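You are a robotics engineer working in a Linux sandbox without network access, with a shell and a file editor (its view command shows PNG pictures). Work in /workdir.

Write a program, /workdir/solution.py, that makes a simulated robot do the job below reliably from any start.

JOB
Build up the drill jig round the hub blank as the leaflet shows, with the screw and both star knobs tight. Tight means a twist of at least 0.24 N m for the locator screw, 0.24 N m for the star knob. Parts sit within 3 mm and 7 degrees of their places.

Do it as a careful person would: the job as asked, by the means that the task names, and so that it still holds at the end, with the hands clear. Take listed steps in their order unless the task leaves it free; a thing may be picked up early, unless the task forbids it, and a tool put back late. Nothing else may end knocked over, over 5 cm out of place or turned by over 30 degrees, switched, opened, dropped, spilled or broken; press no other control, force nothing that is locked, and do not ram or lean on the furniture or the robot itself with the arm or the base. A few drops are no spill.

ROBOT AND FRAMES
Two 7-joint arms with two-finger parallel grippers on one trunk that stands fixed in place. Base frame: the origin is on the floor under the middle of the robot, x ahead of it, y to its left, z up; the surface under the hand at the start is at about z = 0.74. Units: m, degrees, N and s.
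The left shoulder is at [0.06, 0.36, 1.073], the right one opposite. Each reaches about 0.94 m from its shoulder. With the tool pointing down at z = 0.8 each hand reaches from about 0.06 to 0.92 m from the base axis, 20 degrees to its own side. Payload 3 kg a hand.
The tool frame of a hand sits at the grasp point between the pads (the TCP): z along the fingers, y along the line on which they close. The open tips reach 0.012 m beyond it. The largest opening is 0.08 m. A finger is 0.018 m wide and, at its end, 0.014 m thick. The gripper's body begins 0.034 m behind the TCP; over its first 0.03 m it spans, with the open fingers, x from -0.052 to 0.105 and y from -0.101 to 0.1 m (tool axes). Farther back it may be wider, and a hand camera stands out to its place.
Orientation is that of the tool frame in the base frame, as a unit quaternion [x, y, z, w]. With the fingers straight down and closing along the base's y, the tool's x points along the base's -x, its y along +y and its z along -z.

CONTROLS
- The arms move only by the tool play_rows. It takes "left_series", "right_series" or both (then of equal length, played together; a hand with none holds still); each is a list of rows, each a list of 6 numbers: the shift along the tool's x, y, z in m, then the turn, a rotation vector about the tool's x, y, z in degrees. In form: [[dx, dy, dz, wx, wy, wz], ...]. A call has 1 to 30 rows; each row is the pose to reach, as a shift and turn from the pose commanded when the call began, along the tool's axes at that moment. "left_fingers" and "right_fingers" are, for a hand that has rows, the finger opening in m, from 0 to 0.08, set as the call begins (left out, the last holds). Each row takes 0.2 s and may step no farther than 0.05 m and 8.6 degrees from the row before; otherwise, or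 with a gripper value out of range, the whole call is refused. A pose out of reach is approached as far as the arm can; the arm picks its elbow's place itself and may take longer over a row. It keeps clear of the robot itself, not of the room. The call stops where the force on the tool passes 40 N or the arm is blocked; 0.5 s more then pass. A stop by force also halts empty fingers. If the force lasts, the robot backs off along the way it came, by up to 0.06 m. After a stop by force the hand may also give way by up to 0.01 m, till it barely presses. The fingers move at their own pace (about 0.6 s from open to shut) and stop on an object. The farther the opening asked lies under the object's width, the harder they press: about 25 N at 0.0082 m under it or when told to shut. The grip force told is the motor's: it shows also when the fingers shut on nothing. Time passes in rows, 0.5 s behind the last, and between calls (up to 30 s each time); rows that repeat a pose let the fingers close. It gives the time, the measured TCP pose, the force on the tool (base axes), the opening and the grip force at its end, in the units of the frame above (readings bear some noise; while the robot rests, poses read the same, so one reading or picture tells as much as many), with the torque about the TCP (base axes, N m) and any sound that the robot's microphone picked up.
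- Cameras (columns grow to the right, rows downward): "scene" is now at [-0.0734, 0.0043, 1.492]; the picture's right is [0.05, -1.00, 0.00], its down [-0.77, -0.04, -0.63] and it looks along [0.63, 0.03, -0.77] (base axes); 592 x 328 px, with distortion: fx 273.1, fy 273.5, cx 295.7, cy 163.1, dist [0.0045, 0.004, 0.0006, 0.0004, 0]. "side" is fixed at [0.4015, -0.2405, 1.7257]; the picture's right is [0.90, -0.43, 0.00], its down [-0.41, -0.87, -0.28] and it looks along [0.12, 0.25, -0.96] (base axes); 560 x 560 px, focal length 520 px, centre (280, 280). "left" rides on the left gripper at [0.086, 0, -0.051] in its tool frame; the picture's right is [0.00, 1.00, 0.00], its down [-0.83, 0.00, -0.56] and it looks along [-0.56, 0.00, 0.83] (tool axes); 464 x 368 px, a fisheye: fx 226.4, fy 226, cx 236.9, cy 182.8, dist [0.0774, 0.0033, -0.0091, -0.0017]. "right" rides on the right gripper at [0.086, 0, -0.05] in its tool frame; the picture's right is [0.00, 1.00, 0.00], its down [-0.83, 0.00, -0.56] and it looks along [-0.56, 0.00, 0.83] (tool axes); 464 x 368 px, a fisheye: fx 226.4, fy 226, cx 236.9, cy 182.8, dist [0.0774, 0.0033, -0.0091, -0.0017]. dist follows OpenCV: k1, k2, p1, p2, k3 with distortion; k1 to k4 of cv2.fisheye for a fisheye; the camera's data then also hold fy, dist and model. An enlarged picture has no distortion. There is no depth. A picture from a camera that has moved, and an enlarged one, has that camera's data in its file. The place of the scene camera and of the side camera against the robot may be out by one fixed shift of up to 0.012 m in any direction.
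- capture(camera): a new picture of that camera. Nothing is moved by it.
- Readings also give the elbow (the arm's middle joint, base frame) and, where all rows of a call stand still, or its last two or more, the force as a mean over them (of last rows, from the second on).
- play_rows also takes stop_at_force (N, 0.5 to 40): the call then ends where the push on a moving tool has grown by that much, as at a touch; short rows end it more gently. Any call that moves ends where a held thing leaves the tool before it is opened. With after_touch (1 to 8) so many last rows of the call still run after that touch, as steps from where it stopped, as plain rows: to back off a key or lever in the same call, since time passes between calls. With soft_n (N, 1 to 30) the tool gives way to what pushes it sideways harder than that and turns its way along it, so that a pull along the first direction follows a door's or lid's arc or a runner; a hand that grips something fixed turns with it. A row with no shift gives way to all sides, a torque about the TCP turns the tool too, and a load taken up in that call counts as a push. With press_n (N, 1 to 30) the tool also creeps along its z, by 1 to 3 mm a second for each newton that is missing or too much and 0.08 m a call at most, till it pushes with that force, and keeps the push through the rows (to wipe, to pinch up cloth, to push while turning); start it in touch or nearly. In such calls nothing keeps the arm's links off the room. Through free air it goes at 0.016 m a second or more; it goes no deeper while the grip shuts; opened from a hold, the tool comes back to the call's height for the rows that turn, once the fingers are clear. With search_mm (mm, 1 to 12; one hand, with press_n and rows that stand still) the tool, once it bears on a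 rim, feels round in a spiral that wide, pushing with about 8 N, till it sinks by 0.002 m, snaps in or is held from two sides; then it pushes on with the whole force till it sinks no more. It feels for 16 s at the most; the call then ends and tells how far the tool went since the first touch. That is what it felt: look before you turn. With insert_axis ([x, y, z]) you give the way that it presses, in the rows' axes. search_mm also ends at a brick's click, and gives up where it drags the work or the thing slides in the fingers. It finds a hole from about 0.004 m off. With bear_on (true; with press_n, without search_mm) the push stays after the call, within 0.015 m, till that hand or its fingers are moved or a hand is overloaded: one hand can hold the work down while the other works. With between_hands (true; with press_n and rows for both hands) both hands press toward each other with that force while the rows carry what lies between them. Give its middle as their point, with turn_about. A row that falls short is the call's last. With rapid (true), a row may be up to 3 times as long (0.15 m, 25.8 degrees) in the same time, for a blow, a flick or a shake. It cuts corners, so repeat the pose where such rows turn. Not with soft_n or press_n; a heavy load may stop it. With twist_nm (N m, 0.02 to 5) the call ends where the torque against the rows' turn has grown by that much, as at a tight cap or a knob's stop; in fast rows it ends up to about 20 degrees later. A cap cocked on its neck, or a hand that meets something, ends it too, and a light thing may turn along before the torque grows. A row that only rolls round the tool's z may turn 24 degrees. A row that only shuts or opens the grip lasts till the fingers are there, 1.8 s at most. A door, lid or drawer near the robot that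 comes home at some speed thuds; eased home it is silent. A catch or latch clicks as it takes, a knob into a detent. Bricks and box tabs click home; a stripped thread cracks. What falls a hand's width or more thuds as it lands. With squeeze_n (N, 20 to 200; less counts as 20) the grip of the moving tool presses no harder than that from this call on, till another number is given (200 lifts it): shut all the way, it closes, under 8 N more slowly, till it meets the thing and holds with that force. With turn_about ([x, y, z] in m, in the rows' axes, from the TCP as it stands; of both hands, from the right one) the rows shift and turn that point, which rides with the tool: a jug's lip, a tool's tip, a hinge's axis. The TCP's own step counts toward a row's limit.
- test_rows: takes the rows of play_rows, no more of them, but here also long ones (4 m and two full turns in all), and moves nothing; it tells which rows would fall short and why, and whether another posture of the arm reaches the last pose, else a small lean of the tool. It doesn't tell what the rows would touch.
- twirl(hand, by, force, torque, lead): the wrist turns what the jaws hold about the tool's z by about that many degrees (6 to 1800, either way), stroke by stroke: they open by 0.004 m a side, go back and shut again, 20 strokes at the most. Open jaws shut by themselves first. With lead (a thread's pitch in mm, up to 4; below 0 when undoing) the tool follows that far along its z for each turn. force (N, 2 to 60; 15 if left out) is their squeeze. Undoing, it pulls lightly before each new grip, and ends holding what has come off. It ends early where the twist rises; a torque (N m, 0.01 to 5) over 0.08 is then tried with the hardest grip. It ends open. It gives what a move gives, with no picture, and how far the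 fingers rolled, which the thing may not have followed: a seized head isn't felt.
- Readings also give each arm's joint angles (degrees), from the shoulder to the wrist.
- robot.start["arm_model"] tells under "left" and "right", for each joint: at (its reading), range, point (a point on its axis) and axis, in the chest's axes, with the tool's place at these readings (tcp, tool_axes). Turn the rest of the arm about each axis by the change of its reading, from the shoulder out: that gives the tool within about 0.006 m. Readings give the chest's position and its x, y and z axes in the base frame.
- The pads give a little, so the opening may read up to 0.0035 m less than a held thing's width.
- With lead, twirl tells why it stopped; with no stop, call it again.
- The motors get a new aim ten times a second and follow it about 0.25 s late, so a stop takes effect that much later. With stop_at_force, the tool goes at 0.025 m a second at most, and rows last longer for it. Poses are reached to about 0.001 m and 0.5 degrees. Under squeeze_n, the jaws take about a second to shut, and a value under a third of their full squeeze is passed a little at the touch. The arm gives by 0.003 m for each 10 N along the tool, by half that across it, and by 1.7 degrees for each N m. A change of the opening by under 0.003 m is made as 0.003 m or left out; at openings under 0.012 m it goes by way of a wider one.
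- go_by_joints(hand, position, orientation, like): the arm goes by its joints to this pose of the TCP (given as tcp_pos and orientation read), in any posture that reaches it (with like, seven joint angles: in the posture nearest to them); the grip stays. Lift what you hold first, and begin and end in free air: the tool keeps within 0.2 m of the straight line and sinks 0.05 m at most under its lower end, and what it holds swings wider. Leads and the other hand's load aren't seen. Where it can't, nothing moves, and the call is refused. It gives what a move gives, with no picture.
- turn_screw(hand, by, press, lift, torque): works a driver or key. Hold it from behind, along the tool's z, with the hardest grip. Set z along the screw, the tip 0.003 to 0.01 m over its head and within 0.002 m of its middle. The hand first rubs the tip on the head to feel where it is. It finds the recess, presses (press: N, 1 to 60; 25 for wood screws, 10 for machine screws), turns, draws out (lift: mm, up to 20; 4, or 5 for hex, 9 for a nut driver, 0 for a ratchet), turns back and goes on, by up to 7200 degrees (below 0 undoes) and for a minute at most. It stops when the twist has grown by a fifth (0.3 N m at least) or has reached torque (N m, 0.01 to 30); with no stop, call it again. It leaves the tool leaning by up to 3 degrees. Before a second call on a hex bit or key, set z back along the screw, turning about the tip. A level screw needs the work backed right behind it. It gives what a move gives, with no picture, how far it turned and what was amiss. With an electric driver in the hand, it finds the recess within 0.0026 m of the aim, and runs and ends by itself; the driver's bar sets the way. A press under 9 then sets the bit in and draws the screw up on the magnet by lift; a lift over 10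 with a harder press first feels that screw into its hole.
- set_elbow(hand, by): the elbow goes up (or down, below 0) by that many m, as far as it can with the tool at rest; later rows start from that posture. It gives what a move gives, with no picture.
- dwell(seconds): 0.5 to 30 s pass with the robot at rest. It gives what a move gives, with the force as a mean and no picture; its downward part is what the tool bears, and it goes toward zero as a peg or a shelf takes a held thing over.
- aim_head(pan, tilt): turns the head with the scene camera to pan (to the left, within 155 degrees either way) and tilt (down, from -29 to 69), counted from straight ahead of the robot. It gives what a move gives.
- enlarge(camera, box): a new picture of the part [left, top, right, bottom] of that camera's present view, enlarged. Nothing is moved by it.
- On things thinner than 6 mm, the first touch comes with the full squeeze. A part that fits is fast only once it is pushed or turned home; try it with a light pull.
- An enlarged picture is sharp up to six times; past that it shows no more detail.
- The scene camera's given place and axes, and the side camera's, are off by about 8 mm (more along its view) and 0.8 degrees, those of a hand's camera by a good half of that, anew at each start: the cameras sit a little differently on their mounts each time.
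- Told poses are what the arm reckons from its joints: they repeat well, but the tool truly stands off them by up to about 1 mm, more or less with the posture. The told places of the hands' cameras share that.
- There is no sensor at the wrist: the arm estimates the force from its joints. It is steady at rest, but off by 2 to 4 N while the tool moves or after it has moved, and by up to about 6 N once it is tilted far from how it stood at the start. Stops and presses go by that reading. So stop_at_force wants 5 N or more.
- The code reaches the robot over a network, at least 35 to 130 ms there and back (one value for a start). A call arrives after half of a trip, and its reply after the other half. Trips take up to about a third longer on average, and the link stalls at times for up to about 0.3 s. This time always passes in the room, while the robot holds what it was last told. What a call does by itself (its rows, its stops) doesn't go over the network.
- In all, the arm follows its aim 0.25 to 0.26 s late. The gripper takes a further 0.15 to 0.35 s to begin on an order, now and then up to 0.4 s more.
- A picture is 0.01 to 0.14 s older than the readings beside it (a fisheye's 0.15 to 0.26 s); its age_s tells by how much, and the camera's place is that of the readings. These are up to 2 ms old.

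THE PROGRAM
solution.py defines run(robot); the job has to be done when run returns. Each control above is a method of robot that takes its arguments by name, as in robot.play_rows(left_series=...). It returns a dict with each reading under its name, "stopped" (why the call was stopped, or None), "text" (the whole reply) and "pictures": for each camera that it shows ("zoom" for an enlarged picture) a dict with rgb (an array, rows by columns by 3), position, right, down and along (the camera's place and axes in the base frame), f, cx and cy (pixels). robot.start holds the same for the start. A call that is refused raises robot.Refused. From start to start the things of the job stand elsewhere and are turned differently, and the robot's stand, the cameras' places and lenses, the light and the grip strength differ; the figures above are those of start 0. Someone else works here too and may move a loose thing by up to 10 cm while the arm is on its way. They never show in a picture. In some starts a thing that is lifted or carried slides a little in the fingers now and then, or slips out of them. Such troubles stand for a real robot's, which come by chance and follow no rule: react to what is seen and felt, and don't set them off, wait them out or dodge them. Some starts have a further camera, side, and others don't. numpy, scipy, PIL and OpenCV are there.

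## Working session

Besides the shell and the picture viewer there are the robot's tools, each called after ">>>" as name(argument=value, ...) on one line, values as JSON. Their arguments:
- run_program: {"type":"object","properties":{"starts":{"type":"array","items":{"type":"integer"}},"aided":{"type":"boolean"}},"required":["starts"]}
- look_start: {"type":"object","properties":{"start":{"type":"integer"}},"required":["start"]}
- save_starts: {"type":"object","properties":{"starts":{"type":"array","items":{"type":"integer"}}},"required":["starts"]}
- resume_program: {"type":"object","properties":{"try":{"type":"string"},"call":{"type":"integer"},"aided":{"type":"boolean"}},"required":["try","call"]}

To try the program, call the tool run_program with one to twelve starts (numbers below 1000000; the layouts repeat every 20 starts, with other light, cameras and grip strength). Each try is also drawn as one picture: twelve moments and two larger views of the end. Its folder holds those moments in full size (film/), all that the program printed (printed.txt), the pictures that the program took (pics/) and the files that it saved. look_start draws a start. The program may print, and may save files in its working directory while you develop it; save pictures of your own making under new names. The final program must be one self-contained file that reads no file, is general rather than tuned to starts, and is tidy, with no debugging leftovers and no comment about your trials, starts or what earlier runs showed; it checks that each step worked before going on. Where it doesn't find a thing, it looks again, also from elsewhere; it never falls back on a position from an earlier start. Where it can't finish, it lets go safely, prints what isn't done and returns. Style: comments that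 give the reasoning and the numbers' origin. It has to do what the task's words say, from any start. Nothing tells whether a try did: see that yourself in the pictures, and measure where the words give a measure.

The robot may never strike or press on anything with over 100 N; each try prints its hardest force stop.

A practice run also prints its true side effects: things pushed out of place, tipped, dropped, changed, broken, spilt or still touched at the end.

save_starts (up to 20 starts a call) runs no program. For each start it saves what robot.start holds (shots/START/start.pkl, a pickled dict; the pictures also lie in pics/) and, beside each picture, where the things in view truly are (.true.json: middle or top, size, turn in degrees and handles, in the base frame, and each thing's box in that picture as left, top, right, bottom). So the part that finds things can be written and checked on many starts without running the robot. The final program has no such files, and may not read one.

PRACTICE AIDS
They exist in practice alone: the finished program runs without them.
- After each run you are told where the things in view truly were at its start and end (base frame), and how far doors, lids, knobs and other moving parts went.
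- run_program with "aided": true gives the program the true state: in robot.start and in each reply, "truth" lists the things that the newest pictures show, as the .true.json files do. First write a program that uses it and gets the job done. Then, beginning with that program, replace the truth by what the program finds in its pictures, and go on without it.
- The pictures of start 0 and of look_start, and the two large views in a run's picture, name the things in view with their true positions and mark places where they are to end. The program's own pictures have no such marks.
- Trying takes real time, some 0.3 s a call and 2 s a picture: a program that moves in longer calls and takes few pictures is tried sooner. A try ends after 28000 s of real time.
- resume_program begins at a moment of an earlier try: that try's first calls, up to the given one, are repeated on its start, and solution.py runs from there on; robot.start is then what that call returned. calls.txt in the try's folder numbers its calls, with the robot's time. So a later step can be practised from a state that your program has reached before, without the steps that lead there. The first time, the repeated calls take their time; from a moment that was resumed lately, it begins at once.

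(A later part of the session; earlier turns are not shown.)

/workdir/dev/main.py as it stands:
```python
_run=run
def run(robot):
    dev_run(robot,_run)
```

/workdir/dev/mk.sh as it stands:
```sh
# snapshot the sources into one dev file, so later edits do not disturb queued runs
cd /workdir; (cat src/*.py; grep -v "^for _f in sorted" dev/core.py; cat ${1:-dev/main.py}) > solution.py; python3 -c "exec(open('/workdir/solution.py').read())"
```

```bash
cd /workdir && sed -n 300,600p src/60_job.py
```

```text
                views.append(view)
                part.pose = refine(views, shape, pose, deviations(3 * MM, 3 * MM, tilt, 3))
            elif gap:  # in the last look a neighbour may hide it
                raise Trouble(f"the {shape.name} is not where it was")
        if arm.gap_to(part.pose @ tool) > 0.7 * MM:
            arm.go(part.pose @ tool, stride=MM, rest=1, stop_at_force=10)
        arm.seize(part, shape.width if by_top(tool) else shape.stem_width)
        arm.rest = shape.rests[0] if by_top(tool) else part.rest

    def pick(self, arm, part, tool):
        """Lifts the part, unless a close look shows that it has to be taken in another way."""
        self.bumps.append(part.pose @ tool)
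        self.stale = True  # both hold until the part is safely in the hand
        self.travel(arm, backed_off(part.pose @ tool, 70 * MM), fingers=part.shape.opening)
        view = self.look_closely(arm, part)
        if view:
            self.close_in(arm, part, tool, view)
            if part.shape is KEY and not part.rest.tilt:
                self.rack.pose = part.pose
            self.loose.remove(part)
        self.bumps.pop()
        self.stale = False
        if view:
            arm.move(arm.aim.raised(self.rack.entry + 5 * MM if part.shape is KEY else 12 * MM), stride=6 * MM)

    def release(self, arm):
        arm.let_go()
        arm.move(backed_off(arm.aim, 45 * MM), rest=1)

    def best_pose(self, arm, poses):
        """Of poses for the held thing at one place, the index of the one that is least awkward for the hand."""
        shape, points = arm.held.shape, self.obstacles(self.done + self.loose, poses[0].pos)
        costs = [self.cost(arm, arm.tool_for(pose), shape.opening, points) for pose in poses]
        if min(costs) == np.inf:
            raise Trouble(f"the {arm.side} arm cannot bring the {shape.name} to its place")
        return int(np.argmin(costs))

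    def set_down(self, arm):
        """Sets the held part down on a free spot where it can be taken from above."""
        def wanted(places):
            return (places[..., 0] < base[0] + 0.03) & (length((places - arm.shoulder)[..., :2]) < 0.72)

        shape, base = arm.held.shape, self.base.pose.pos
        spot = min(self.bench.free_spots(self.done + self.loose, wanted),
                   key=lambda spot: self.best_grasp(Thing(shape, Pose(spot)), self.steps)[0])
        poses = [Pose([*spot[:2], base[2]], spin(yaw)) @ arm.rest for yaw in range(0, 360, 30)]
        if arm.rest.tilt:  # turned so that it can be taken for handing over
            poses = [pose for pose in poses if self.best_grasp(Thing(shape, pose), self.done)[0] < 4] or poses
        pose = poses[self.best_pose(arm, poses)]
        self.carry(arm, arm.tool_for(pose).raised(25 * MM))
        arm.see_held()
        goal = arm.tool_for(pose)
        arm.move(goal.raised(6 * MM), stride=8 * MM, stop_at_force=20)
        arm.go(goal.raised(-8 * MM), stride=1.5 * MM, stop_at_force=7)
        arm.check_hold()
        if arm.pose.pos[2] > goal.pos[2] + 5 * MM:
            self.bench.rule_out(spot)
            raise Trouble(f"there is no room to set the {shape.name} down")
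        self.loose.append(Thing(shape, pose))
        self.release(arm)

    def hand_over(self, giver):
        """Rights a fallen part: both hands lean towards each other, and the free one takes it by its top."""
        (shape, hold), taker = giver.held, self.other(giver)
        lean = turn([0, (hold.tilt - 180) / 2, 0])
        self.travel(giver, Pose([0.45, 0, TRAVEL], hand_axes(-90 * giver.sign) @ lean))
        giver.check_hold()
        part = Thing(shape, giver.pose @ hold)
        tool = min((grasp(shape, yaw) for yaw in shape.grip_yaws),
                   key=lambda tool: abs(taker.coordinates(part.pose @ tool)[6] + 80 * taker.sign))
        taker.move(*(backed_off(part.pose @ tool, gap) for gap in (0.2, 70 * MM)), rest=1, fingers=shape.opening)
        view = taker.look(part.middle, max(2 * shape.radius, shape.height) + 44 * MM)
        part.pose, fit = locate([view], shape, part.pose, 7 * MM, deviations(3 * MM, 3 * MM, 1, 2), plane=part.pose.axes)
        if fit < 0.25:
            raise Trouble(f"the {shape.name} is not seen in the other hand")
        self.close_in(taker, part, tool, view, in_air=True)
        self.release(giver)

    def put_away(self, arm):
        if arm.held.shape is KEY and ready(arm.held.pose):
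            self.insert(arm, self.rack)
            self.loose.append(Thing(KEY, self.rack.pose))
            self.release(arm)
        else:
            self.set_down(arm)

    def fetch(self, shape):
        """Ends with a thing of this shape held straight from its top; gives the arm."""
        for _ in range(8):
            arm = next((arm for arm in self.arms if arm.held), None)
            if arm is None:
                if self.stale or not any(part.shape is shape for part in self.loose):
                    self.survey()
                options = [(*self.best_grasp(part, self.done), part) for part in self.loose if part.shape is shape]
                cost, arm, tool, part = min(options, key=lambda option: option[0], default=[np.inf] * 4)
                if cost == np.inf:
                    self.stale = True
                    raise Trouble(f"no {shape.name} was found within reach")
                self.pick(arm, part, tool)
            elif arm.held.shape is shape and ready(arm.held.pose) and self.can_fit(arm, shape):
                return arm
            elif arm.held.shape is shape and passable(arm.held.pose):
                self.hand_over(arm)
            else:
                self.put_away(arm)
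        raise Trouble(f"the {shape.name} could not be taken by its top")

    def make_room(self):
        """Moves into the open those parts that the growing jig would shut in."""
        for arm in self.arms:
            if arm.held:
                self.set_down(arm)
        if self.stale:
            self.survey()
        for part in [part for part in self.loose if part.shape.radius < 30 * MM]:
            last = max(k for k, step in enumerate(self.steps) if step.shape is part.shape)
            later = self.best_grasp(part, self.steps[:last])[0]
            cost, arm, tool = self.best_grasp(part, self.done)
            if later > max(cost + 3, 7):
                self.pick(arm, part, tool)
                if arm.held:
                    self.set_down(arm)

    # -- Fitting the parts --------------------------------------------------

    def line_up(self, arm, step):
        """Brings the held thing over the step's seat by sight; gives the tool's pose for it there."""
        shape, views = arm.held.shape, []
        yaw = step.yaws[self.best_pose(arm, [step.pose.spun(yaw) for yaw in step.yaws])]
        for gap, around, reach in ((55 * MM, 110 * MM, 6 * MM), (8 * MM, 50 * MM, 2 * MM)):
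            goal = arm.tool_for(step.pose.spun(yaw)).raised(step.entry + gap)
            if views:
                arm.move(goal, stride=20 * MM, rest=1)
            else:
                self.carry(arm, goal)
            arm.see_held()
            views.append(arm.look(step.pose.out(UP * (step.entry + gap / 3)), 2 * shape.radius + around))
            views[-1].blockers = self.done + [Thing(shape, arm.pose @ arm.held.pose)]
            if not self.see_host(views, step.host, reach):
                self.bumps.append(arm.tool_for(step.pose.spun(yaw)))
                self.find_again(arm, step.ground)
                raise Trouble(f"the {step.host.shape.name} is not where it was")
        return arm.tool_for(step.pose.spun(yaw))

    def lower(self, arm, goal, entry):
        """Feels the held thing down to the goal from `entry` over it; gives how far it stays short."""
        arm.move(goal.raised(entry + 3 * MM), stride=2 * MM, rest=1)
        arm.settle(goal.raised(entry + 2 * MM))
        arm.go(goal.raised(-4 * MM), stride=1.5 * MM, stop_at_force=8)
        for _ in range(2):
            arm.check_hold()
            if arm.pose.pos[2] - goal.pos[2] < min(2 * MM, 0.3 * entry):
                break
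            arm.search()
        return arm.pose.pos[2] - goal.pos[2]

    def insert(self, arm, step):
        """Sets the held thing into its seat or onto its thread; gives the tool's pose for it when home."""
        goal = self.line_up(arm, step)
        step.begun = True
        # After a touch the hand gives way, so a seated part reads up to 3 mm short.
        if self.lower(arm, goal.raised(step.thread), step.entry - step.thread) > 3.2 * MM:
            arm.move(arm.aim.at_height(goal.pos[2] + step.entry + 10 * MM), stride=3 * MM)
            raise Trouble(f"the {step.shape.name} does not go into its place")
        return goal

    def screw_down(self, arm, step, goal):
        """Turns the part between the fingers down its thread; they end open."""
        torque = TIGHT if step.shape is KNOB else 0.12  # the screw is tightened with the key
        arm.held = None
        left = arm.pose.pos[2] - goal.pos[2] - 1.5 * MM
        for _ in range(6):
            reply = arm.work(self.robot.twirl, by=1800, force=20, torque=torque, lead=step.lead)
            if "torque asked for" in (reply["stopped"] or ""):
                return
            # The hand lags behind the thread, so it is brought down to where the part must be by now.
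            left = max(left - reply["fingers rolled"] / 360 * step.lead * MM, 0)
            arm.go(arm.aim.at_height(goal.pos[2] + left), stride=1.5 * MM, stop_at_force=8)
        raise Trouble(f"the {step.shape.name} does not get tight")

    def inspect(self, arm, step):
        """From just above the seat: the part that stands in or over it, or None."""
        shape = step.shape
        views = [arm.look(step.middle, 2 * shape.radius + 70 * MM)]
        views[0].blockers = self.done + [step]
        self.see_host(views, step.host, 1.5 * MM)
        poses = [step.pose.spun(yaw) for yaw in (shape.search_yaws if shape is KNOB else (0,))]
        fits = []
        # One view hardly tells a shift along its ray, so a place over the seat has to match clearly better.
        for rise, handicap in ((0, 0), (step.entry + 3 * MM, 0.08)):
            pose = search(views, shape, poses, (steps(rise / 2, 0.5 * MM) + rise / 2)[:, None] * UP, 0.7 * MM)
            pose = refine(views, shape, pose, deviations(0.5 * MM, 0.5 * MM, 0.01, 5))
            fits.append((match(views, shape, pose) - handicap, pose))
        fit, pose = max(fits, key=lambda option: option[0])
        return Thing(shape, pose) if fit > 0.4 else None

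    def fit(self, step):
        """Puts a part in; after trouble it goes on with whatever that has left at the seat."""
        shape, part = step.shape, None
        if step.begun and not any(arm.held for arm in self.arms):
            _, arm, tool = self.best_grasp(Thing(shape, step.pose), self.done)
            self.travel(arm, backed_off(step.pose @ tool, 45 * MM + step.entry), fingers=shape.opening)
            part = self.inspect(arm, step)
        rise = part.pose.pos[2] - step.pose.pos[2] if part else np.inf
        if rise > step.thread + 2 * MM:
            if part:
                self.loose.append(part)
                self.pick(arm, part, tool)
            arm = self.fetch(shape)
            goal = self.insert(arm, step)
        elif step.lead:
            goal = part.pose.at_height(step.pose.pos[2]) @ tool
            self.close_in(arm, part, tool, arm.look(part.middle, 2 * shape.radius + 44 * MM))
        if step.lead:
            self.screw_down(arm, step, goal)
        arm.grip(shape.opening)
        arm.held = None
        arm.move(backed_off(arm.aim, 45 * MM), rest=1)
        part = self.inspect(arm, step)
        if not part or length(part.pose.pos - step.pose.pos) > 2.5 * MM:
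            self.bumps.append(arm.aim.raised(-45 * MM))
            raise Trouble(f"the {shape.name} is not seen in its seat")
        self.done.append(step)

    def tighten(self, screw):
        """Tightens the locator screw with the key."""
        head = Step(KEY, height=(screw.seat.pos[2] + SCREW.height - KEY.tip) / MM, host=screw.host)
        arm = self.fetch(KEY)
        arm.settle(self.line_up(arm, head).raised(4 * MM))
        stopped = arm.work(self.robot.turn_screw, by=1080, press=10, lift=5, torque=TIGHT)["stopped"]
        arm.move(arm.aim.raised(15 * MM), stride=4 * MM)
        if "twist has grown" not in (stopped or ""):
            raise Trouble(f"the key has not tightened the screw: {stopped}")

    def return_key(self):
        self.put_away(self.fetch(KEY))

    # -- Keeping going ------------------------------------------------------

    def recover(self):
        """After trouble the hands draw back and go up, with whatever they still hold."""
        for arm in self.arms:
            if arm.held and not arm.holds():
                arm.held, self.stale = None, True
            if not arm.parked:
                arm.go(backed_off(arm.aim, 25 * MM), stride=5 * MM)
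                arm.go(overhead(arm.aim))

    def attempt(self, action, *arguments):
        """Tries an action up to six times; tells whether it worked."""
        for _ in range(6):
            try:
                action(*arguments)
                return True
            except (Trouble, self.robot.Refused) as trouble:
                print(f"Setback: {trouble}.")
                self.recover()
        return False

    def leave(self, arm):
        """Leaves the hand empty and clear of the work."""
        if arm.held:
            self.put_away(arm)
        self.park(arm)

    def build(self):
        """Works through the tasks as far as they succeed; gives the words for those left undone."""
        while self.tasks and self.attempt(*self.tasks[0][1:]):
            del self.tasks[0]
        undone = [words for words, *_ in self.tasks]
        for arm in sorted(self.arms, key=lambda arm: arm.held is None):
            if not self.attempt(self.leave, arm):
                undone.append(f"empty and withdraw the {arm.side} hand")
        return undone


def run(robot):
    undone = Job(robot).build()
    print("Not done: " + "; ".join(undone) + "." if undone else "The jig is built.")
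```

```bash
cd /workdir && sh dev/mk.sh && cat dev/lg.sh
```

```text
grep -v -E "^(left|right)_|^chest" $1 | sed -e 's/np.float64//g; s/the force on the tool changed by as much as was asked; the commanded pose now lies on the row.s line, as far along as the tool got/TOUCH/; s/\(\.[0-9][0-9][0-9][0-9]\)[0-9]*/\1/g' | cut -c1-${2:-200}
```

>>> run_program(starts=[412,416,404,406])

```text
start 412: the program ran to its end; ended at 536 s after 213 calls; force stops 0; side effects: none; picture: runs/016_start412/film.png
truly, at the start (base frame, m): jig base middle [0.685, -0.04, 0.783], turned -90.0 degrees; centre locator middle [0.615, 0.094, 0.753], turned -1.0 degrees; rest button middle [0.724, -0.245, 0.755], turned -141.0 degrees; rest button middle [0.776, -0.191, 0.749], turned -78.0 degrees; rest button middle [0.76, -0.37, 0.749], turned 115.0 degrees; hub blank middle [0.725, 0.157, 0.754], turned 35.0 degrees; bush plate middle [0.505, 0.137, 0.759], turned -85.0 degrees; spacer sleeve middle [0.569, -0.14, 0.761], turned 26.0 degrees; spacer sleeve middle [0.711, -0.363, 0.761], turned -135.0 degrees; large drill bush middle [0.778, -0.323, 0.751], turned -129.0 degrees; large drill bush middle [0.514, -0.334, 0.751], turned -130.0 degrees; small drill bush middle [0.787, -0.06, 0.751], turned -127.0 degrees; small drill bush middle [0.514, -0.134, 0.751], turned 27.0 degrees; locator screw middle [0.453, -0.081, 0.761], turned 50.0 degrees; star knob middle [0.573, -0.018, 0.751], turned -118.0 degrees; star knob middle [0.459, 0.009, 0.751], turned -105.0 degrees
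truly, at the end (base frame, m): jig base middle [0.679, -0.036, 0.783], turned -101.0 degrees; centre locator middle [0.679, -0.036, 0.77], turned -3.0 degrees; rest button middle [0.724, -0.245, 0.755], turned -141.0 degrees; rest button middle [0.776, -0.191, 0.749], turned -78.0 degrees; rest button middle [0.76, -0.37, 0.749], turned 115.0 degrees; hub blank middle [0.725, 0.157, 0.754], turned 35.0 degrees; bush plate middle [0.505, 0.137, 0.759], turned -85.0 degrees; spacer sleeve middle [0.569, -0.14, 0.761], turned 26.0 degrees; spacer sleeve middle [0.711, -0.363, 0.761], turned -135.0 degrees; large drill bush middle [0.778, -0.323, 0.751], turned -129.0 degrees; large drill bush middle [0.514, -0.334, 0.751], turned -130.0 degrees; small drill bush middle [0.455, -0.389, 0.751], turned -97.0 degrees; small drill bush middle [0.514, -0.134, 0.751], turned 27.0 degrees; locator screw middle [0.679, -0.036, 0.77], turned 28.0 degrees; star knob middle [0.573, -0.018, 0.751], turned -118.0 degrees; star knob middle [0.459, 0.009, 0.751], turned -105.0 degrees
Setback: the key has not tightened the screw: the grip bears no more twist.
Setback: the key has not tightened the screw: the grip bears no more twist.
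Setback: the key has not tightened the screw: the grip bears no more twist.
Setback: the key has not tightened the screw: the grip bears no more twist.
Setback: the key has not tightened the screw: the grip bears no more twist.
Setback: the key has not tightened the screw: the grip bears no more twist.
Not done: tighten the locator screw; put the key back; fit the rest button; fit the rest button; fit the rest button; fit the hub blank; fit the spacer sleeve; fit the spacer sleeve; fit the bush plate; fit the star knob; fit the star knob; fit the large drill bush; fit the large drill bush; fit the small drill bush; fit the small drill bush.

start 416: the program ran to its end; ended at 526 s after 213 calls; force stops 0; side effects: none; picture: runs/016_start416/film.png
truly, at the start (base frame, m): jig base middle [0.585, 0.11, 0.783], turned -90.0 degrees; centre locator middle [0.52, 0.24, 0.753], turned 84.0 degrees; rest button middle [0.682, -0.154, 0.749], turned 28.0 degrees; rest button middle [0.49, 0.087, 0.749], turned 10.0 degrees; rest button middle [0.571, 0.289, 0.749], turned -114.0 degrees; hub blank middle [0.701, 0.337, 0.754], turned -170.0 degrees; bush plate middle [0.391, 0.286, 0.759], turned -89.0 degrees; spacer sleeve middle [0.539, -0.168, 0.761], turned -113.0 degrees; spacer sleeve middle [0.587, -0.224, 0.761], turned 101.0 degrees; large drill bush middle [0.421, -0.002, 0.751], turned -115.0 degrees; large drill bush middle [0.406, 0.098, 0.751], turned 159.0 degrees; small drill bush middle [0.484, 0.024, 0.751], turned 32.0 degrees; small drill bush middle [0.489, 0.136, 0.751], turned 50.0 degrees; locator screw middle [0.481, 0.233, 0.761], turned -75.0 degrees; star knob middle [0.684, 0.103, 0.751], turned -1.0 degrees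; star knob middle [0.352, 0.1, 0.751], turned 31.0 degrees
truly, at the end (base frame, m): jig base middle [0.577, 0.114, 0.783], turned -98.0 degrees; centre locator middle [0.578, 0.114, 0.77], turned 46.0 degrees; rest button middle [0.682, -0.154, 0.749], turned 28.0 degrees; rest button middle [0.49, 0.087, 0.749], turned 10.0 degrees; rest button middle [0.571, 0.289, 0.749], turned -114.0 degrees; hub blank middle [0.701, 0.337, 0.754], turned -170.0 degrees; bush plate middle [0.391, 0.286, 0.759], turned -89.0 degrees; spacer sleeve middle [0.539, -0.168, 0.761], turned -113.0 degrees; spacer sleeve middle [0.587, -0.224, 0.761], turned 101.0 degrees; large drill bush middle [0.421, -0.002, 0.751], turned -115.0 degrees; large drill bush middle [0.406, 0.098, 0.751], turned 159.0 degrees; small drill bush middle [0.484, 0.024, 0.751], turned 32.0 degrees; small drill bush middle [0.489, 0.136, 0.751], turned 50.0 degrees; locator screw middle [0.577, 0.114, 0.77], turned -130.0 degrees; star knob middle [0.354, -0.222, 0.751], turned -150.0 degrees; star knob middle [0.352, 0.1, 0.751], turned 31.0 degrees
Setback: the key has not tightened the screw: the grip bears no more twist.
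Setback: the key has not tightened the screw: the grip bears no more twist.
Setback: the key has not tightened the screw: the grip bears no more twist.
Setback: the key has not tightened the screw: the grip bears no more twist.
Setback: the key has not tightened the screw: the grip bears no more twist.
Setback: the key has not tightened the screw: the grip bears no more twist.
Not done: tighten the locator screw; put the key back; fit the rest button; fit the rest button; fit the rest button; fit the hub blank; fit the spacer sleeve; fit the spacer sleeve; fit the bush plate; fit the star knob; fit the star knob; fit the large drill bush; fit the large drill bush; fit the small drill bush; fit the small drill bush.

start 404: the program ran to its end; ended at 1433 s after 641 calls; force stops 0; side effects: jig knob on the floor; picture: runs/016_start404/film.png
truly, at the start (base frame, m): jig base middle [0.535, -0.09, 0.783], turned -90.0 degrees; centre locator middle [0.329, -0.078, 0.753], turned 103.0 degrees; rest button middle [0.66, -0.014, 0.749], turned -117.0 degrees; rest button middle [0.661, -0.234, 0.749], turned 126.0 degrees; rest button middle [0.496, -0.413, 0.749], turned -172.0 degrees; hub blank middle [0.611, 0.096, 0.754], turned 16.0 degrees; bush plate middle [0.318, 0.063, 0.759], turned -58.0 degrees; spacer sleeve middle [0.66, -0.122, 0.761], turned 125.0 degrees; spacer sleeve middle [0.354, -0.383, 0.761], turned -31.0 degrees; large drill bush middle [0.66, -0.189, 0.751], turned 70.0 degrees; large drill bush middle [0.633, -0.343, 0.751], turned -26.0 degrees; small drill bush middle [0.577, -0.393, 0.751], turned 106.0 degrees; small drill bush middle [0.471, 0.035, 0.751], turned -75.0 degrees; locator screw middle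 [0.374, -0.263, 0.761], turned 167.0 degrees; star knob middle [0.43, -0.098, 0.751], turned 39.0 degrees; star knob middle [0.395, -0.174, 0.751], turned 121.0 degrees
truly, at the end (base frame, m): jig base middle [0.535, -0.09, 0.783], turned -90.0 degrees; centre locator middle [0.535, -0.09, 0.77], turned 142.0 degrees; rest button middle [0.517, -0.059, 0.76], turned 150.0 degrees; rest button middle [0.517, -0.121, 0.76], turned -165.0 degrees; rest button middle [0.571, -0.09, 0.76], turned 158.0 degrees; hub blank middle [0.535, -0.09, 0.784], turned -4.0 degrees; bush plate middle [0.534, -0.09, 0.82], turned 90.0 degrees; spacer sleeve middle [0.534, -0.162, 0.781], turned -175.0 degrees; spacer sleeve middle [0.534, -0.017, 0.781], turned 49.0 degrees; large drill bush middle [0.66, -0.189, 0.751], turned 70.0 degrees; large drill bush middle [0.633, -0.343, 0.751], turned -26.0 degrees; small drill bush middle [0.577, -0.393, 0.751], turned 106.0 degrees; small drill bush middle [0.471, 0.035, 0.751], turned -75.0 degrees; locator screw middle [0.535, -0.09, 0.77], turned 94.0 degrees; star knob middle [0.534, -0.018, 0.825], turned 41.0 degrees; star knob middle [0.368, 0.532, 0.011], turned -178.0 degrees
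Setback: the right arm was stopped: the pose is out of reach.
Setback: the right arm was stopped: the pose is out of reach.
Setback: the right arm was stopped: the pose is out of reach.
Setback: the left arm was stopped: stopped in row 9 (left hand): the held thing left the tool; the commanded pose is now the measured one.
Setback: the right arm was stopped: the pose is out of reach.
Setback: the right arm was stopped: the pose is out of reach.
Setback: the left arm was stopped: stopped in row 22 (left hand): the held thing left the tool; the commanded pose is now the measured one.
Setback: the star knob has slipped out of the fingers.
Setback: no star knob was found within reach.
Setback: no star knob was found within reach.
Setback: the right arm was stopped: the pose is out of reach.
Setback: no star knob was found within reach.
Setback: no star knob was found within reach.
Setback: the right arm was stopped: the pose is out of reach.
Not done: fit the star knob; fit the large drill bush; fit the large drill bush; fit the small drill bush; fit the small drill bush.

start 406: the program ran to its end; ended at 829 s after 200 calls; force stops 0; side effects: none; picture: runs/016_start406/film.png
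truly, at the start (base frame, m): jig base middle [0.635, 0.06, 0.783], turned -90.0 degrees; centre locator middle [0.447, 0.106, 0.753], turned -80.0 degrees; rest button middle [0.76, -0.081, 0.749], turned 175.0 degrees; rest button middle [0.461, -0.183, 0.749], turned -37.0 degrees; rest button middle [0.794, -0.183, 0.749], turned -168.0 degrees; hub blank middle [0.649, 0.218, 0.754], turned -99.0 degrees; bush plate middle [0.434, 0.304, 0.759], turned 84.0 degrees; spacer sleeve middle [0.488, 0.181, 0.761], turned -77.0 degrees; spacer sleeve middle [0.385, 0.102, 0.761], turned -179.0 degrees; large drill bush middle [0.748, 0.13, 0.751], turned -139.0 degrees; large drill bush middle [0.589, -0.223, 0.751], turned -152.0 degrees; small drill bush middle [0.69, -0.221, 0.751], turned 15.0 degrees; small drill bush middle [0.472, -0.053, 0.751], turned 72.0 degrees; locator screw middle [0.419, 0.153, 0.761], turned -146.0 degrees; star knob middle [0.512, 0.005, 0.751], turned -29.0 degrees; star knob middle [0.443, 0.008, 0.751], turned 12.0 degrees
truly, at the end (base frame, m): jig base middle [0.635, 0.06, 0.783], turned -90.0 degrees; centre locator middle [0.634, 0.06, 0.77], turned -93.0 degrees; rest button middle [0.76, -0.081, 0.749], turned 175.0 degrees; rest button middle [0.461, -0.183, 0.749], turned -37.0 degrees; rest button middle [0.794, -0.183, 0.749], turned -168.0 degrees; hub blank middle [0.649, 0.218, 0.754], turned -99.0 degrees; bush plate middle [0.434, 0.304, 0.759], turned 84.0 degrees; spacer sleeve middle [0.488, 0.181, 0.761], turned -77.0 degrees; spacer sleeve middle [0.395, 0.02, 0.761], turned -178.0 degrees; large drill bush middle [0.748, 0.13, 0.751], turned -139.0 degrees; large drill bush middle [0.589, -0.223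, 0.751], turned -152.0 degrees; small drill bush middle [0.69, -0.221, 0.751], turned 15.0 degrees; small drill bush middle [0.472, -0.053, 0.751], turned 72.0 degrees; locator screw middle [0.635, 0.06, 0.77], turned -172.0 degrees; star knob middle [0.512, 0.005, 0.751], turned -29.0 degrees; star knob middle [0.443, 0.008, 0.751], turned 12.0 degrees
Setback: the key has not tightened the screw: the bit has found no recess.
Setback: the key has not tightened the screw: the bit has found no recess.
Setback: the key has not tightened the screw: the bit has found no recess.
Setback: the key has not tightened the screw: the work gives way under the push.
Setback: the key has not tightened the screw: the bit has found no recess.
Setback: the key has not tightened the screw: the bit has found no recess.
Not done: tighten the locator screw; put the key back; fit the rest button; fit the rest button; fit the rest button; fit the hub blank; fit the spacer sleeve; fit the spacer sleeve; fit the bush plate; fit the star knob; fit the star knob; fit the large drill bush; fit the large drill bush; fit the small drill bush; fit the small drill bush.
```

```bash
cd /workdir; sh dev/lg.sh runs/016_start412/log.txt 420 | sed -n '/== tighten/,$p' | head -70
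```

```text
== tighten locator screw call 116 t 344.8
   pick left hex key at [ 0.4618 -0.1994  0.7957] tilt 0 hand [   0.   -0.    0. -101.] cost 0.0
   [58] look_closely fit 0.60 [([0.4594, -0.2061, 0.7395], (80.4))]
   [59] look_closely fit 0.35 [([0.4533, -0.295, 0.7424], (170.5))]
   [60] close_in fit 0.49 [([0.4603, -0.2006, 0.7395], (80.4))]
   [61] close_in fit 0.46 [([0.4607, -0.2009, 0.7392], (80.8))]
   seized [ -0.3749   0.     100.6776] 179.6 0.0156
   [62] see_held fit 0.84 [([0.684, -0.0394, 0.8398], (100.3))]
   [63] see_held fit 0.83 [([0.684, -0.0394, 0.8397], (100.0))]
   [64] see_held fit 0.83 [([0.684, -0.0394, 0.8397], (100.0))]
   held [  0.3995  -0.4261 100.5468] 179.4 0.0156
   [65] see_host fit 0.74 [([0.685, -0.0397, 0.7558], (0.0))]
   [66] see_held fit 0.74 [([0.6844, -0.0397, 0.7919], (100.0))]
   [67] see_held fit 0.75 [([0.6848, -0.041, 0.7923], (100.0))]
   [68] see_held fit 0.75 [([0.6848, -0.0411, 0.7923], (100.0))]
   held [  0.7761  -0.6242 100.4732] 179.3 0.0156
   [69] see_host fit 0.74 [([0.6852, -0.0399, 0.7557], (0.0))]
   >> turn_screw 389.9 the grip bears no more twist | turned: 5.0 / stopped: the grip bears no more twist
Setback: the key has not tightened the screw: the grip bears no more twist.
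   [70] see_held fit 0.85 [([0.6859, -0.0387, 0.8392], (100.3))]
   [71] see_held fit 0.84 [([0.6858, -0.0383, 0.8399], (100.3))]
   [72] see_held fit 0.84 [([0.6858, -0.0382, 0.8399], (100.3))]
   held [  1.989   -0.1794 100.326 ] 178.7 0.0158
   [73] see_host fit 0.73 [([0.685, -0.0398, 0.7558], (0.0))]
   [74] see_held fit 0.76 [([0.6854, -0.0393, 0.7922], (100.4))]
   [75] see_held fit 0.76 [([0.6853, -0.039, 0.7928], (100.3))]
   [76] see_held fit 0.76 [([0.6853, -0.039, 0.7928], (100.3))]
   held [  2.5566   0.1433 100.2301] 178.5 0.0158
   [77] see_host fit 0.75 [([0.685, -0.0398, 0.7559], (0.0))]
   >> turn_screw 412.5 the grip bears no more twist | turned: 4.0 / stopped: the grip bears no more twist
Setback: the key has not tightened the screw: the grip bears no more twist.
   [78] see_held fit 0.82 [([0.6851, -0.0397, 0.839], (99.8))]
   [79] see_held fit 0.84 [([0.685, -0.0393, 0.8397], (99.9))]
   [80] see_held fit 0.84 [([0.685, -0.0393, 0.8398], (100.0))]
   held [ 2.8492 -0.245  99.9796] 178.3 0.0158
   [81] see_host fit 0.75 [([0.6849, -0.0395, 0.7556], (0.0))]
   [82] see_held fit 0.76 [([0.6852, -0.0387, 0.7921], (100.3))]
   [83] see_held fit 0.78 [([0.6853, -0.0394, 0.7925], (100.3))]
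   [84] see_held fit 0.75 [([0.6856, -0.0412, 0.7925], (100.4))]
   held [ 3.9947  0.0766 99.7992] 177.7 0.0158
   [85] see_host fit 0.73 [([0.6851, -0.0396, 0.7561], (0.0))]
   >> turn_screw 435.6 the grip bears no more twist | turned: 5.0 / stopped: the grip bears no more twist
Setback: the key has not tightened the screw: the grip bears no more twist.
   [86] see_held fit 0.85 [([0.6847, -0.041, 0.8392], (100.4))]
   [87] see_held fit 0.85 [([0.6847, -0.0409, 0.8394], (100.4))]
   [88] see_held fit 0.85 [([0.6847, -0.0409, 0.8394], (100.4))]
   held [ 3.0927 -0.3782 99.6594] 178.1 0.0158
   [89] see_host fit 0.73 [([0.6823, -0.0384, 0.7556], (0.0))]
   [90] see_held fit 0.81 [([0.6824, -0.0379, 0.7915], (99.9))]
   [91] see_held fit 0.81 [([0.6824, -0.0379, 0.7915], (99.9))]
   [92] see_held fit 0.81 [([0.6824, -0.0379, 0.7915], (99.9))]
   held [ 3.4127 -0.4386 99.6424] 177.9 0.0158
   [93] see_host fit 0.76 [([0.6824, -0.0384, 0.756], (0.0))]
   >> turn_screw 459.0 the grip bears no more twist | turned: 5.0 / stopped: the grip bears no more twist
Setback: the key has not tightened the screw: the grip bears no more twist.
   [94] see_held fit 0.77 [([0.6826, -0.0391, 0.8395], (100.1))]
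   [95] see_held fit 0.80 [([0.6826, -0.0387, 0.84], (100.1))]
   [96] see_held fit 0.80 [([0.6825, -0.0387, 0.84], (100.1))]
   held [ 2.878  -0.5838 99.4604] 178.2 0.0158
   [97] see_host fit 0.73 [([0.6804, -0.0371, 0.7558], (0.0))]
   [98] see_held fit 0.76 [([0.6795, -0.0373, 0.7926], (100.0))]
   [99] see_held fit 0.75 [([0.6795, -0.0371, 0.7928], (100.2))]
   [100] see_held fit 0.77 [([0.679, -0.0324, 0.7922], (100.1))]
   held [ 3.0865 -0.7362 99.1757] 177.8 0.0158
   [101] see_host fit 0.75 [([0.6804, -0.0372, 0.756], (0.0))]
   >> turn_screw 482.5 the grip bears no more twist | turned: 5.0 / stopped: the grip bears no more twist
Setback: the key has not tightened the screw: the grip bears no more twist.
   [102] see_held fit 0.87 [([0.6812, -0.0373, 0.8386], (100.5))]
   [103] see_held fit 0.87 [([0.6812, -0.0373, 0.8385], (100.5))]
   [104] see_held fit 0.87 [([0.6812, -0.0373, 0.8385], (100.5))]
```

```bash
cd /workdir && sh dev/lg.sh runs/016_start406/log.txt 420 | sed -n '/== tighten/,$p' | head -80
```

```text
== tighten locator screw call 104 t 334.8
   pick right hex key at [ 0.4084 -0.0982  0.7919] tilt 0 hand [-0. -0.  0. 74.] cost 0.1
   [47] look_closely fit 0.64 [([0.4078, -0.0943, 0.7356], (75.4))]
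   [48] look_closely fit 0.33 [([0.3797, -0.2042, 0.7385], (165.1))]
   [49] close_in fit 0.43 [([0.4076, -0.0936, 0.7356], (75.9))]
   [50] close_in fit 0.51 [([0.4081, -0.0943, 0.7381], (75.6))]
   seized [-0.0361  0.     99.9393] 179.9 0.0154
   [51] see_held fit 0.77 [([0.633, 0.0609, 0.8392], (79.4))]
   [52] see_held fit 0.77 [([0.633, 0.0607, 0.8393], (79.3))]
   [53] see_held fit 0.80 [([0.6323, 0.0567, 0.8405], (79.4))]
   held [ -1.1692   0.1776 100.0079] 179.4 0.0154
   [54] see_host fit 0.75 [([0.6335, 0.0575, 0.7572], (-0.0))]
   [55] see_held fit 0.70 [([0.6343, 0.0578, 0.7939], (79.4))]
   [56] see_held fit 0.69 [([0.6343, 0.058, 0.7938], (79.2))]
   [57] see_held fit 0.77 [([0.6331, 0.0524, 0.7948], (80.0))]
   held [-1.1576 -0.1686 99.997 ] 179.4 0.0154
   [58] see_host fit 0.72 [([0.6335, 0.0574, 0.7581], (-0.0))]
   >> turn_screw 422.3 the bit has found no recess | turned: 0.0 / stopped: the bit has found no recess
Setback: the key has not tightened the screw: the bit has found no recess.
   [59] see_held fit 0.76 [([0.6325, 0.0579, 0.8411], (79.9))]
   [60] see_held fit 0.76 [([0.6325, 0.0578, 0.8412], (79.9))]
   [61] see_held fit 0.82 [([0.6317, 0.0537, 0.8424], (80.3))]
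   held [-1.5102  0.7532 99.9782] 179.2 0.0154
   [62] see_host fit 0.78 [([0.6334, 0.0573, 0.7584], (-0.0))]
   [63] see_held fit 0.67 [([0.6337, 0.0579, 0.795], (79.5))]
   [64] see_held fit 0.67 [([0.6337, 0.058, 0.7948], (79.5))]
   [65] see_held fit 0.67 [([0.6337, 0.058, 0.7948], (79.5))]
   held [ -1.7219   0.6674 100.2169] 179.1 0.0154
   [66] see_host fit 0.76 [([0.6335, 0.0577, 0.7576], (-0.0))]
   >> turn_screw 497.7 the bit has found no recess | turned: 0.0 / stopped: the bit has found no recess
Setback: the key has not tightened the screw: the bit has found no recess.
   [67] see_held fit 0.64 [([0.6333, 0.0579, 0.8407], (79.4))]
   [68] see_held fit 0.67 [([0.6333, 0.0587, 0.8413], (79.3))]
   [69] see_held fit 0.70 [([0.6326, 0.0539, 0.8401], (79.9))]
   held [ -1.9167   0.8122 100.1963] 179.1 0.0154
   [70] see_host fit 0.78 [([0.6335, 0.0574, 0.7585], (-0.0))]
   [71] see_held fit 0.65 [([0.6334, 0.0576, 0.7947], (80.0))]
   [72] see_held fit 0.64 [([0.6334, 0.0577, 0.7946], (80.0))]
   [73] see_held fit 0.64 [([0.6334, 0.0577, 0.7946], (80.0))]
   held [ -2.158    0.7117 100.2901] 179.0 0.0154
   [74] see_host fit 0.75 [([0.6335, 0.0578, 0.7573], (-0.0))]
   >> turn_screw 573.2 the bit has found no recess | turned: 0.0 / stopped: the bit has found no recess
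Setback: the key has not tightened the screw: the bit has found no recess.
   [75] see_held fit 0.75 [([0.6328, 0.0581, 0.8405], (80.5))]
   [76] see_held fit 0.76 [([0.6328, 0.0581, 0.8407], (80.5))]
   [77] see_held fit 0.81 [([0.6319, 0.0525, 0.8416], (80.7))]
   held [ -1.9866   1.2148 100.4245] 179.0 0.0154
   [78] see_host fit 0.78 [([0.6333, 0.0573, 0.7582], (-0.0))]
   [79] see_held fit 0.62 [([0.6338, 0.0579, 0.7944], (79.2))]
   [80] see_held fit 0.62 [([0.6338, 0.0579, 0.7944], (79.2))]
   [81] see_held fit 0.62 [([0.6338, 0.0579, 0.7944], (79.2))]
   held [ -2.7781   0.7113 100.3668] 178.8 0.0154
   [82] see_host fit 0.71 [([0.6334, 0.0571, 0.7591], (-0.0))]
   >> turn_screw 652.9 the work gives way under the push | turned: 30.0 / stopped: the work gives way under the push
Setback: the key has not tightened the screw: the work gives way under the push.
   [83] see_held fit 0.65 [([0.634, 0.0557, 0.8423], (79.8))]
   [84] see_held fit 0.65 [([0.6342, 0.0578, 0.8429], (79.5))]
   [85] see_held fit 0.65 [([0.6342, 0.0578, 0.8429], (79.5))]
   held [ -1.4488  -0.1119 100.4986] 179.6 0.0154
   [86] see_host fit 0.78 [([0.6335, 0.0571, 0.7587], (-0.0))]
   [87] see_held fit 0.65 [([0.6339, 0.057, 0.7952], (80.0))]
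   [88] see_held fit 0.64 [([0.6341, 0.058, 0.795], (79.8))]
   [89] see_held fit 0.67 [([0.6333, 0.0523, 0.7943], (80.8))]
   held [ -0.8891  -0.3517 100.5364] 179.8 0.0154
   [90] see_host fit 0.73 [([0.6335, 0.0571, 0.7589], (-0.0))]
   >> turn_screw 728.8 the bit has found no recess | turned: 0.0 / stopped: the bit has found no recess
Setback: the key has not tightened the screw: the bit has found no recess.
   [91] see_held fit 0.67 [([0.6327, 0.0577, 0.8421], (80.1))]
   [92] see_held fit 0.67 [([0.6327, 0.0577, 0.8421], (80.0))]
   [93] see_held fit 0.71 [([0.6319, 0.0523, 0.8418], (81.0))]
   held [ -1.2773   0.5954 100.5693] 179.7 0.0154
   [94] see_host fit 0.78 [([0.6335, 0.0573, 0.7586], (-0.0))]
   [95] see_held fit 0.62 [([0.6336, 0.057, 0.7947], (80.2))]
   [96] see_held fit 0.62 [([0.6336, 0.0571, 0.7946], (80.2))]
   [97] see_held fit 0.62 [([0.6336, 0.0571, 0.7946], (80.2))]
   held [ -0.9423   0.4696 100.6445] 180.0 0.0154
   [98] see_host fit 0.77 [([0.6335, 0.0578, 0.7576], (-0.0))]
   >> turn_screw 803.3 the bit has found no recess | turned: 0.0 / stopped: the bit has found no recess
Setback: the key has not tightened the screw: the bit has found no recess.
== leave call 188 t 807.8
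```

```bash
cd /workdir && sh dev/lg.sh runs/016_start404/log.txt 330 | grep -v "^   \[" | sed -n '/== tighten/,$p' | head -150
```

```text
== tighten locator screw call 102 t 276.5
   pick right hex key at [ 0.3076 -0.2291  0.7951] tilt 0 hand [ 0. -0.  0. 93.] cost 0.3
   seized [ -0.1782   0.     100.3824] 179.9 0.0155
   held [ 1.8185 -0.513  99.6481] 178.8 0.0155
   held [ 2.2235  0.6601 99.283 ] 178.5 0.0155
   >> turn_screw 318.4 the twist has grown | turned: 4.0 / stopped: the twist has grown
== return_key call 121 t 319.8
   held [ 3.2857  0.029  98.8585] 177.9 0.0155
   held [ 3.688  -0.1794 98.7169] 177.7 0.0155
   down [ 0.3733  0.1505 -0.7464] [-1.4 -0.6  2.1]
== fit rest button call 134 t 340.2
   pick right rest button at [ 0.4958 -0.4136  0.7499] tilt 0 hand [-0. -0.  0. 30.] cost 0.1
   seized [-0.1486  0.     23.1528] 179.8 0.0164
   held [-0.2154  0.0435 23.2934] 179.8 0.0164
   held [-0.3652  0.1471 23.3496] 179.8 0.0164
   down [ 0.6607 -0.1383  0.5564] [ 0.9 -0.6  0.1]
   seat [ 0.5554 -0.0901  0.3871]
== fit rest button call 157 t 373.0
   pick right rest button at [ 0.6585 -0.0149  0.7494] tilt 0 hand [ 0. -0.  0. 20.] cost 0.9
   seized [-0.4986  0.     22.7107] 180.0 0.0164
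   held [-0.3983 -0.1419 22.8624] 180.0 0.0161
   held [-0.4259 -0.3017 23.0238] 180.0 0.0161
   down [ 0.2711 -0.2724  0.4934] [-0.3 -0.3  2.1]
   seat [ 0.2669 -0.1765  0.2185]
== fit rest button call 178 t 402.3
   pick right rest button at [ 0.6598 -0.2336  0.7503] tilt 0 hand [ 0. -0.  0.  0.] cost 7.8
   seized [-0.2587  0.     22.7954] 179.7 0.0164
   held [-0.3739  0.2679 25.1629] 179.7 0.0164
   held [-0.2155  0.419  25.4993] 179.7 0.0164
   down [ 0.1839 -0.2061  0.9122] [-0.4  0.1  0.4]
   seat [0.3923 0.2709 0.2528]
== fit hub blank call 198 t 431.9
   pick left hub blank at [0.6114 0.095  0.7535] tilt 0 hand [ -0.   0.   0. -70.] cost 0.0
   seized [ 0.3647  0.     25.0886] 179.7 0.0397
   held [ 0.6806 -0.9766 24.9515] 179.7 0.0397
   held [ 0.5012 -1.0957 24.9674] 179.7 0.0397
   down [ 0.2879 -0.2048  1.1222] [-0.8  0.1 -0.3]
   seat [0.4737 0.0116 0.7894]
== fit spacer sleeve call 220 t 465.2
   pick right spacer sleeve at [ 0.3534 -0.3826  0.7623] tilt 0 hand [-0.  0.  0. 40.] cost 0.0
   >> play_rows 473.5 None | right hand out of reach, approached as far as the arm can: row 10 (row 10: the arm would meet the robot's body; short by 0.008 m and 0.0 degrees) / right joints allow a turn about the tool's z of: [140.0, 0.0]
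Setback: the right arm was stopped: the pose is out of reach.
   >> play_rows 488.5 None | right hand out of reach, approached as far as the arm can: row 4 (row 4: the arm would meet the robot's body; short by 0.041 m and 0.0 degrees) / right joints allow a turn about the tool's z of: [60.0, 0.0]
Setback: the right arm was stopped: the pose is out of reach.
   identified 10 of 10 [('bush plat', 0.318, 0.063, 0.758, 0), ('hex key', 0.308, -0.231, 0.794, 0), ('small dri', 0.471, 0.035, 0.751, 0), ('small dri', 0.576, -0.393, 0.752, 0), ('spacer sl', 0.353, -0.382, 0.763, 0), ('star knob', 0.394, -0.175, 0.751, 0), ('large dri', 0.632, -0.343, 0.751, 0), ('star knob', 0.429, -0.099, 0
   pick right spacer sleeve at [ 0.3533 -0.3825  0.7626] tilt 0 hand [-0.  0.  0. 80.] cost 0.7
   >> play_rows 556.0 None | right hand out of reach, approached as far as the arm can: row 14 (row 14: the arm would meet the robot's body; short by 0.01 m and 0.0 degrees) / right joints allow a turn about the tool's z of: [180.0, 0.0]
Setback: the right arm was stopped: the pose is out of reach.
   identified 10 of 10 [('bush plat', 0.317, 0.063, 0.758, 0), ('hex key', 0.31, -0.231, 0.792, 0), ('small dri', 0.471, 0.035, 0.751, 0), ('small dri', 0.576, -0.393, 0.752, 0), ('spacer sl', 0.353, -0.383, 0.762, 0), ('star knob', 0.43, -0.099, 0.751, 0), ('large dri', 0.633, -0.343, 0.751, 0), ('large dri', 0.659, -0.189, 0.7
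   pick right spacer sleeve at [ 0.3533 -0.3825  0.7625] tilt 0 hand [ 0.  0.  0. -0.] cost 0.7
   seized [ 0.1635  0.     38.8417] 179.8 0.0217
   held [-0.1292  0.4617 39.0513] 179.8 0.0217
   held [-0.03    0.0775 39.2973] 179.8 0.0217
   down [ 0.307  -0.2084  1.2761] [-0.1 -0.7  0.7]
   seat [0.083  0.4383 0.3024]
== fit spacer sleeve call 315 t 658.4
   pick right spacer sleeve at [ 0.6601 -0.124   0.7586] tilt 0 hand [-0.  0.  0. 10.] cost 0.9
   seized [-0.0308  0.     39.1969] 179.8 0.0214
   held [-0.0529  0.102  39.2392] 179.8 0.0214
   held [-0.1246  0.2528 39.504 ] 179.8 0.0214
   down [-0.3119  0.0781  0.7697] [ 0.1 -0.9  1.7]
   seat [-0.3104  0.1544  0.3489]
== fit bush plate call 336 t 694.1
   pick left bush plate at [0.3175 0.0627 0.7582] tilt 0 hand [   0.    0.    0. -148.] cost 0.9
   seized [-0.11    0.     29.4621] 179.7 0.0208
   held [ 1.4082 -0.586  29.8531] 179.7 0.0208
   held [ 1.5708 -0.777  29.6391] 179.7 0.0208
   down [ 0.5213 -0.2591 -0.3822] [ 0.2 -0.2  4.7]
   seat [-0.0727 -0.2664 -0.605 ]
== fit star knob call 359 t 733.4
   pick left star knob at [ 0.3944 -0.1741  0.7529] tilt 0 hand [   0.   -0.    0. -119.] cost 0.3
   seized [ 0.4194  0.     23.451 ] 179.8 0.0304
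   >> play_rows 750.3 stopped in row 9 (left hand): the held thing left the tool; the commanded pose is now the measured one | left joints allow a turn about the tool's z of: [150.0, -210.0] / heard: thud / stopped in row 9 (left hand): the held thing left the tool; the commanded pose is now the measured one
Setback: the left arm was stopped: stopped in row 9 (left hand): the held thing left the tool; the commanded pose is now the measured one.
   >> play_rows 782.7 None | right hand out of reach, approached as far as the arm can: row 3 (row 3: the arm would meet the robot's body; short by 0.049 m and 0.0 degrees) / right joints allow a turn about the tool's z of: [0.0, -170.0]
Setback: the right arm was stopped: the pose is out of reach.
   identified 7 of 7 [('hex key', 0.308, -0.233, 0.796, 0), ('small dri', 0.577, -0.393, 0.752, 0), ('small dri', 0.471, 0.035, 0.751, 0), ('large dri', 0.633, -0.343, 0.75, 0), ('star knob', 0.429, -0.098, 0.752, 0), ('large dri', 0.659, -0.189, 0.752, 0), ('star knob', 0.239, -0.283, 0.756, 90)]
   pick right star knob at [ 0.2387 -0.2826  0.7563] tilt 90 hand [ 0.  0.  0. -1.] cost 1.2
   >> play_rows 848.6 None | right hand out of reach, approached as far as the arm can: row 5 (row 5: the arm would meet the robot's body; short by 0.023 m and 0.0 degrees) / right joints allow a turn about the tool's z of: [0.0, -50.0]
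Setback: the right arm was stopped: the pose is out of reach.
   identified 7 of 7 [('hex key', 0.306, -0.231, 0.801, 0), ('small dri', 0.577, -0.393, 0.752, 0), ('star knob', 0.43, -0.099, 0.75, 0), ('small dri', 0.471, 0.035, 0.751, 0), ('large dri', 0.633, -0.343, 0.751, 0), ('large dri', 0.66, -0.189, 0.751, 0), ('star knob', 0.371, 0.302, 0.768, 58)]
   pick left star knob at [ 0.4297 -0.0988  0.7503] tilt 0 hand [  12.  -16.    0. -142.] cost 6.8
   seized [-9.0628  0.     23.9832] 159.9 0.0304
   set down star knob
   >> play_rows 931.1 stopped in row 22 (left hand): the held thing left the tool; the commanded pose is now the measured one | left joints allow a turn about the tool's z of: [210.0, -110.0] / heard: thud / stopped in row 22 (left hand): the held thing left the tool; the commanded pose is now the measured one
Setback: the left arm was stopped: stopped in row 22 (left hand): the held thing left the tool; the commanded pose is now the measured one.
   set down star knob
Setback: the star knob has slipped out of the fingers.
   identified 7 of 7 [('hex key', 0.307, -0.228, 0.797, 0), ('small dri', 0.577, -0.393, 0.752, 0), ('star knob', 0.344, -0.126, 0.75, 0), ('small dri', 0.471, 0.035, 0.751, 0), ('large dri', 0.633, -0.343, 0.75, 0), ('large dri', 0.659, -0.189, 0.752, 0), ('star knob', 0.366, 0.31, 0.76, 58)]
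   pick right star knob at [ 0.3438 -0.1257  0.7503] tilt 0 hand [-0.  0.  0. 90.] cost 0.1
   seized [-0.2855  0.     22.9264] 179.8 0.0304
   held [-0.1755  0.2416 23.1551] 179.8 0.0304
   held [-0.3914  0.1541 23.0303] 179.8 0.0304
   down [-0.1704  0.7735 -0.7033] [ 0.1 -0.5  1.2]
   >> twirl 1094.0 None | fingers rolled: 1080.0 / strokes: 7
   >> twirl 1160.3 None | fingers rolled: 900.0 / strokes: 6
   >> twirl 1196.7 the twist at the wrist rose to the torque asked for | fingers rolled: 215.0 / strokes: 4 / stopped: the twist at the wrist rose to the torque asked for
   turned to [-0.8704 -0.0265  0.4967]
   seat [0.0016 0.6291 0.8272]
== fit star knob call 518 t 1198.8
Setback: no star knob was found within reach.
   identified 6 of 6 [('hex key', 0.309, -0.23, 0.793, 0), ('small dri', 0.471, 0.035, 0.751, 0), ('small dri', 0.576, -0.393, 0.752, 0), ('large dri', 0.633, -0.343, 0.752, 0), ('large dri', 0.659, -0.19, 0.752, 0), ('star knob', 0.37, 0.3, 0.769, 58)]
Setback: no star knob was found within reach.
   >> play_rows 1291.5 None | right hand out of reach, approached as far as the arm can: row 3 (row 3: the arm would meet the robot's body; short by 0.024 m and 0.0 degrees) / right joints allow a turn about the tool's z of: [0.0, -170.0]
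Setback: the right arm was stopped: the pose is out of reach.
   identified 6 of 6 [('hex key', 0.308, -0.23, 0.795, 0), ('small dri', 0.577, -0.393, 0.752, 0), ('small dri', 0.471, 0.035, 0.751, 0), ('large dri', 0.633, -0.342, 0.751, 0), ('large dri', 0.659, -0.189, 0.753, 0), ('star knob', 0.365, 0.31, 0.759, 58)]
Setback: no star knob was found within reach.
   identified 6 of 6 [('hex key', 0.311, -0.231, 0.791, 0), ('small dri', 0.576, -0.393, 0.752, 0), ('small dri', 0.471, 0.035, 0.751, 0), ('large dri', 0.633, -0.342, 0.75, 0), ('large dri', 0.66, -0.189, 0.751, 0), ('star knob', 0.371, 0.301, 0.769, 58)]
Setback: no star knob was found within reach.
   >> play_rows 1428.2 None | right hand out of reach, approached as far as the arm can: row 2 (row 2: the arm would meet the robot's body; short by 0.003 m and 0.0 degrees) / right joints allow a turn about the tool's z of: [0.0, -170.0]
Setback: the right arm was stopped: the pose is out of reach.
== leave call 640 t 1430.7
== leave call 640 t 1430.7
Not done: fit the star knob; fit the large drill bush; fit the large drill bush; fit the small drill bush; fit the small drill bush.
real 3099.7593 {'play_rows': [385, 1122.8282], 'enlarge': [250, 338.3016], 'twirl': [5, 596.9343], 'turn_screw': [1, 32.6542]}
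```

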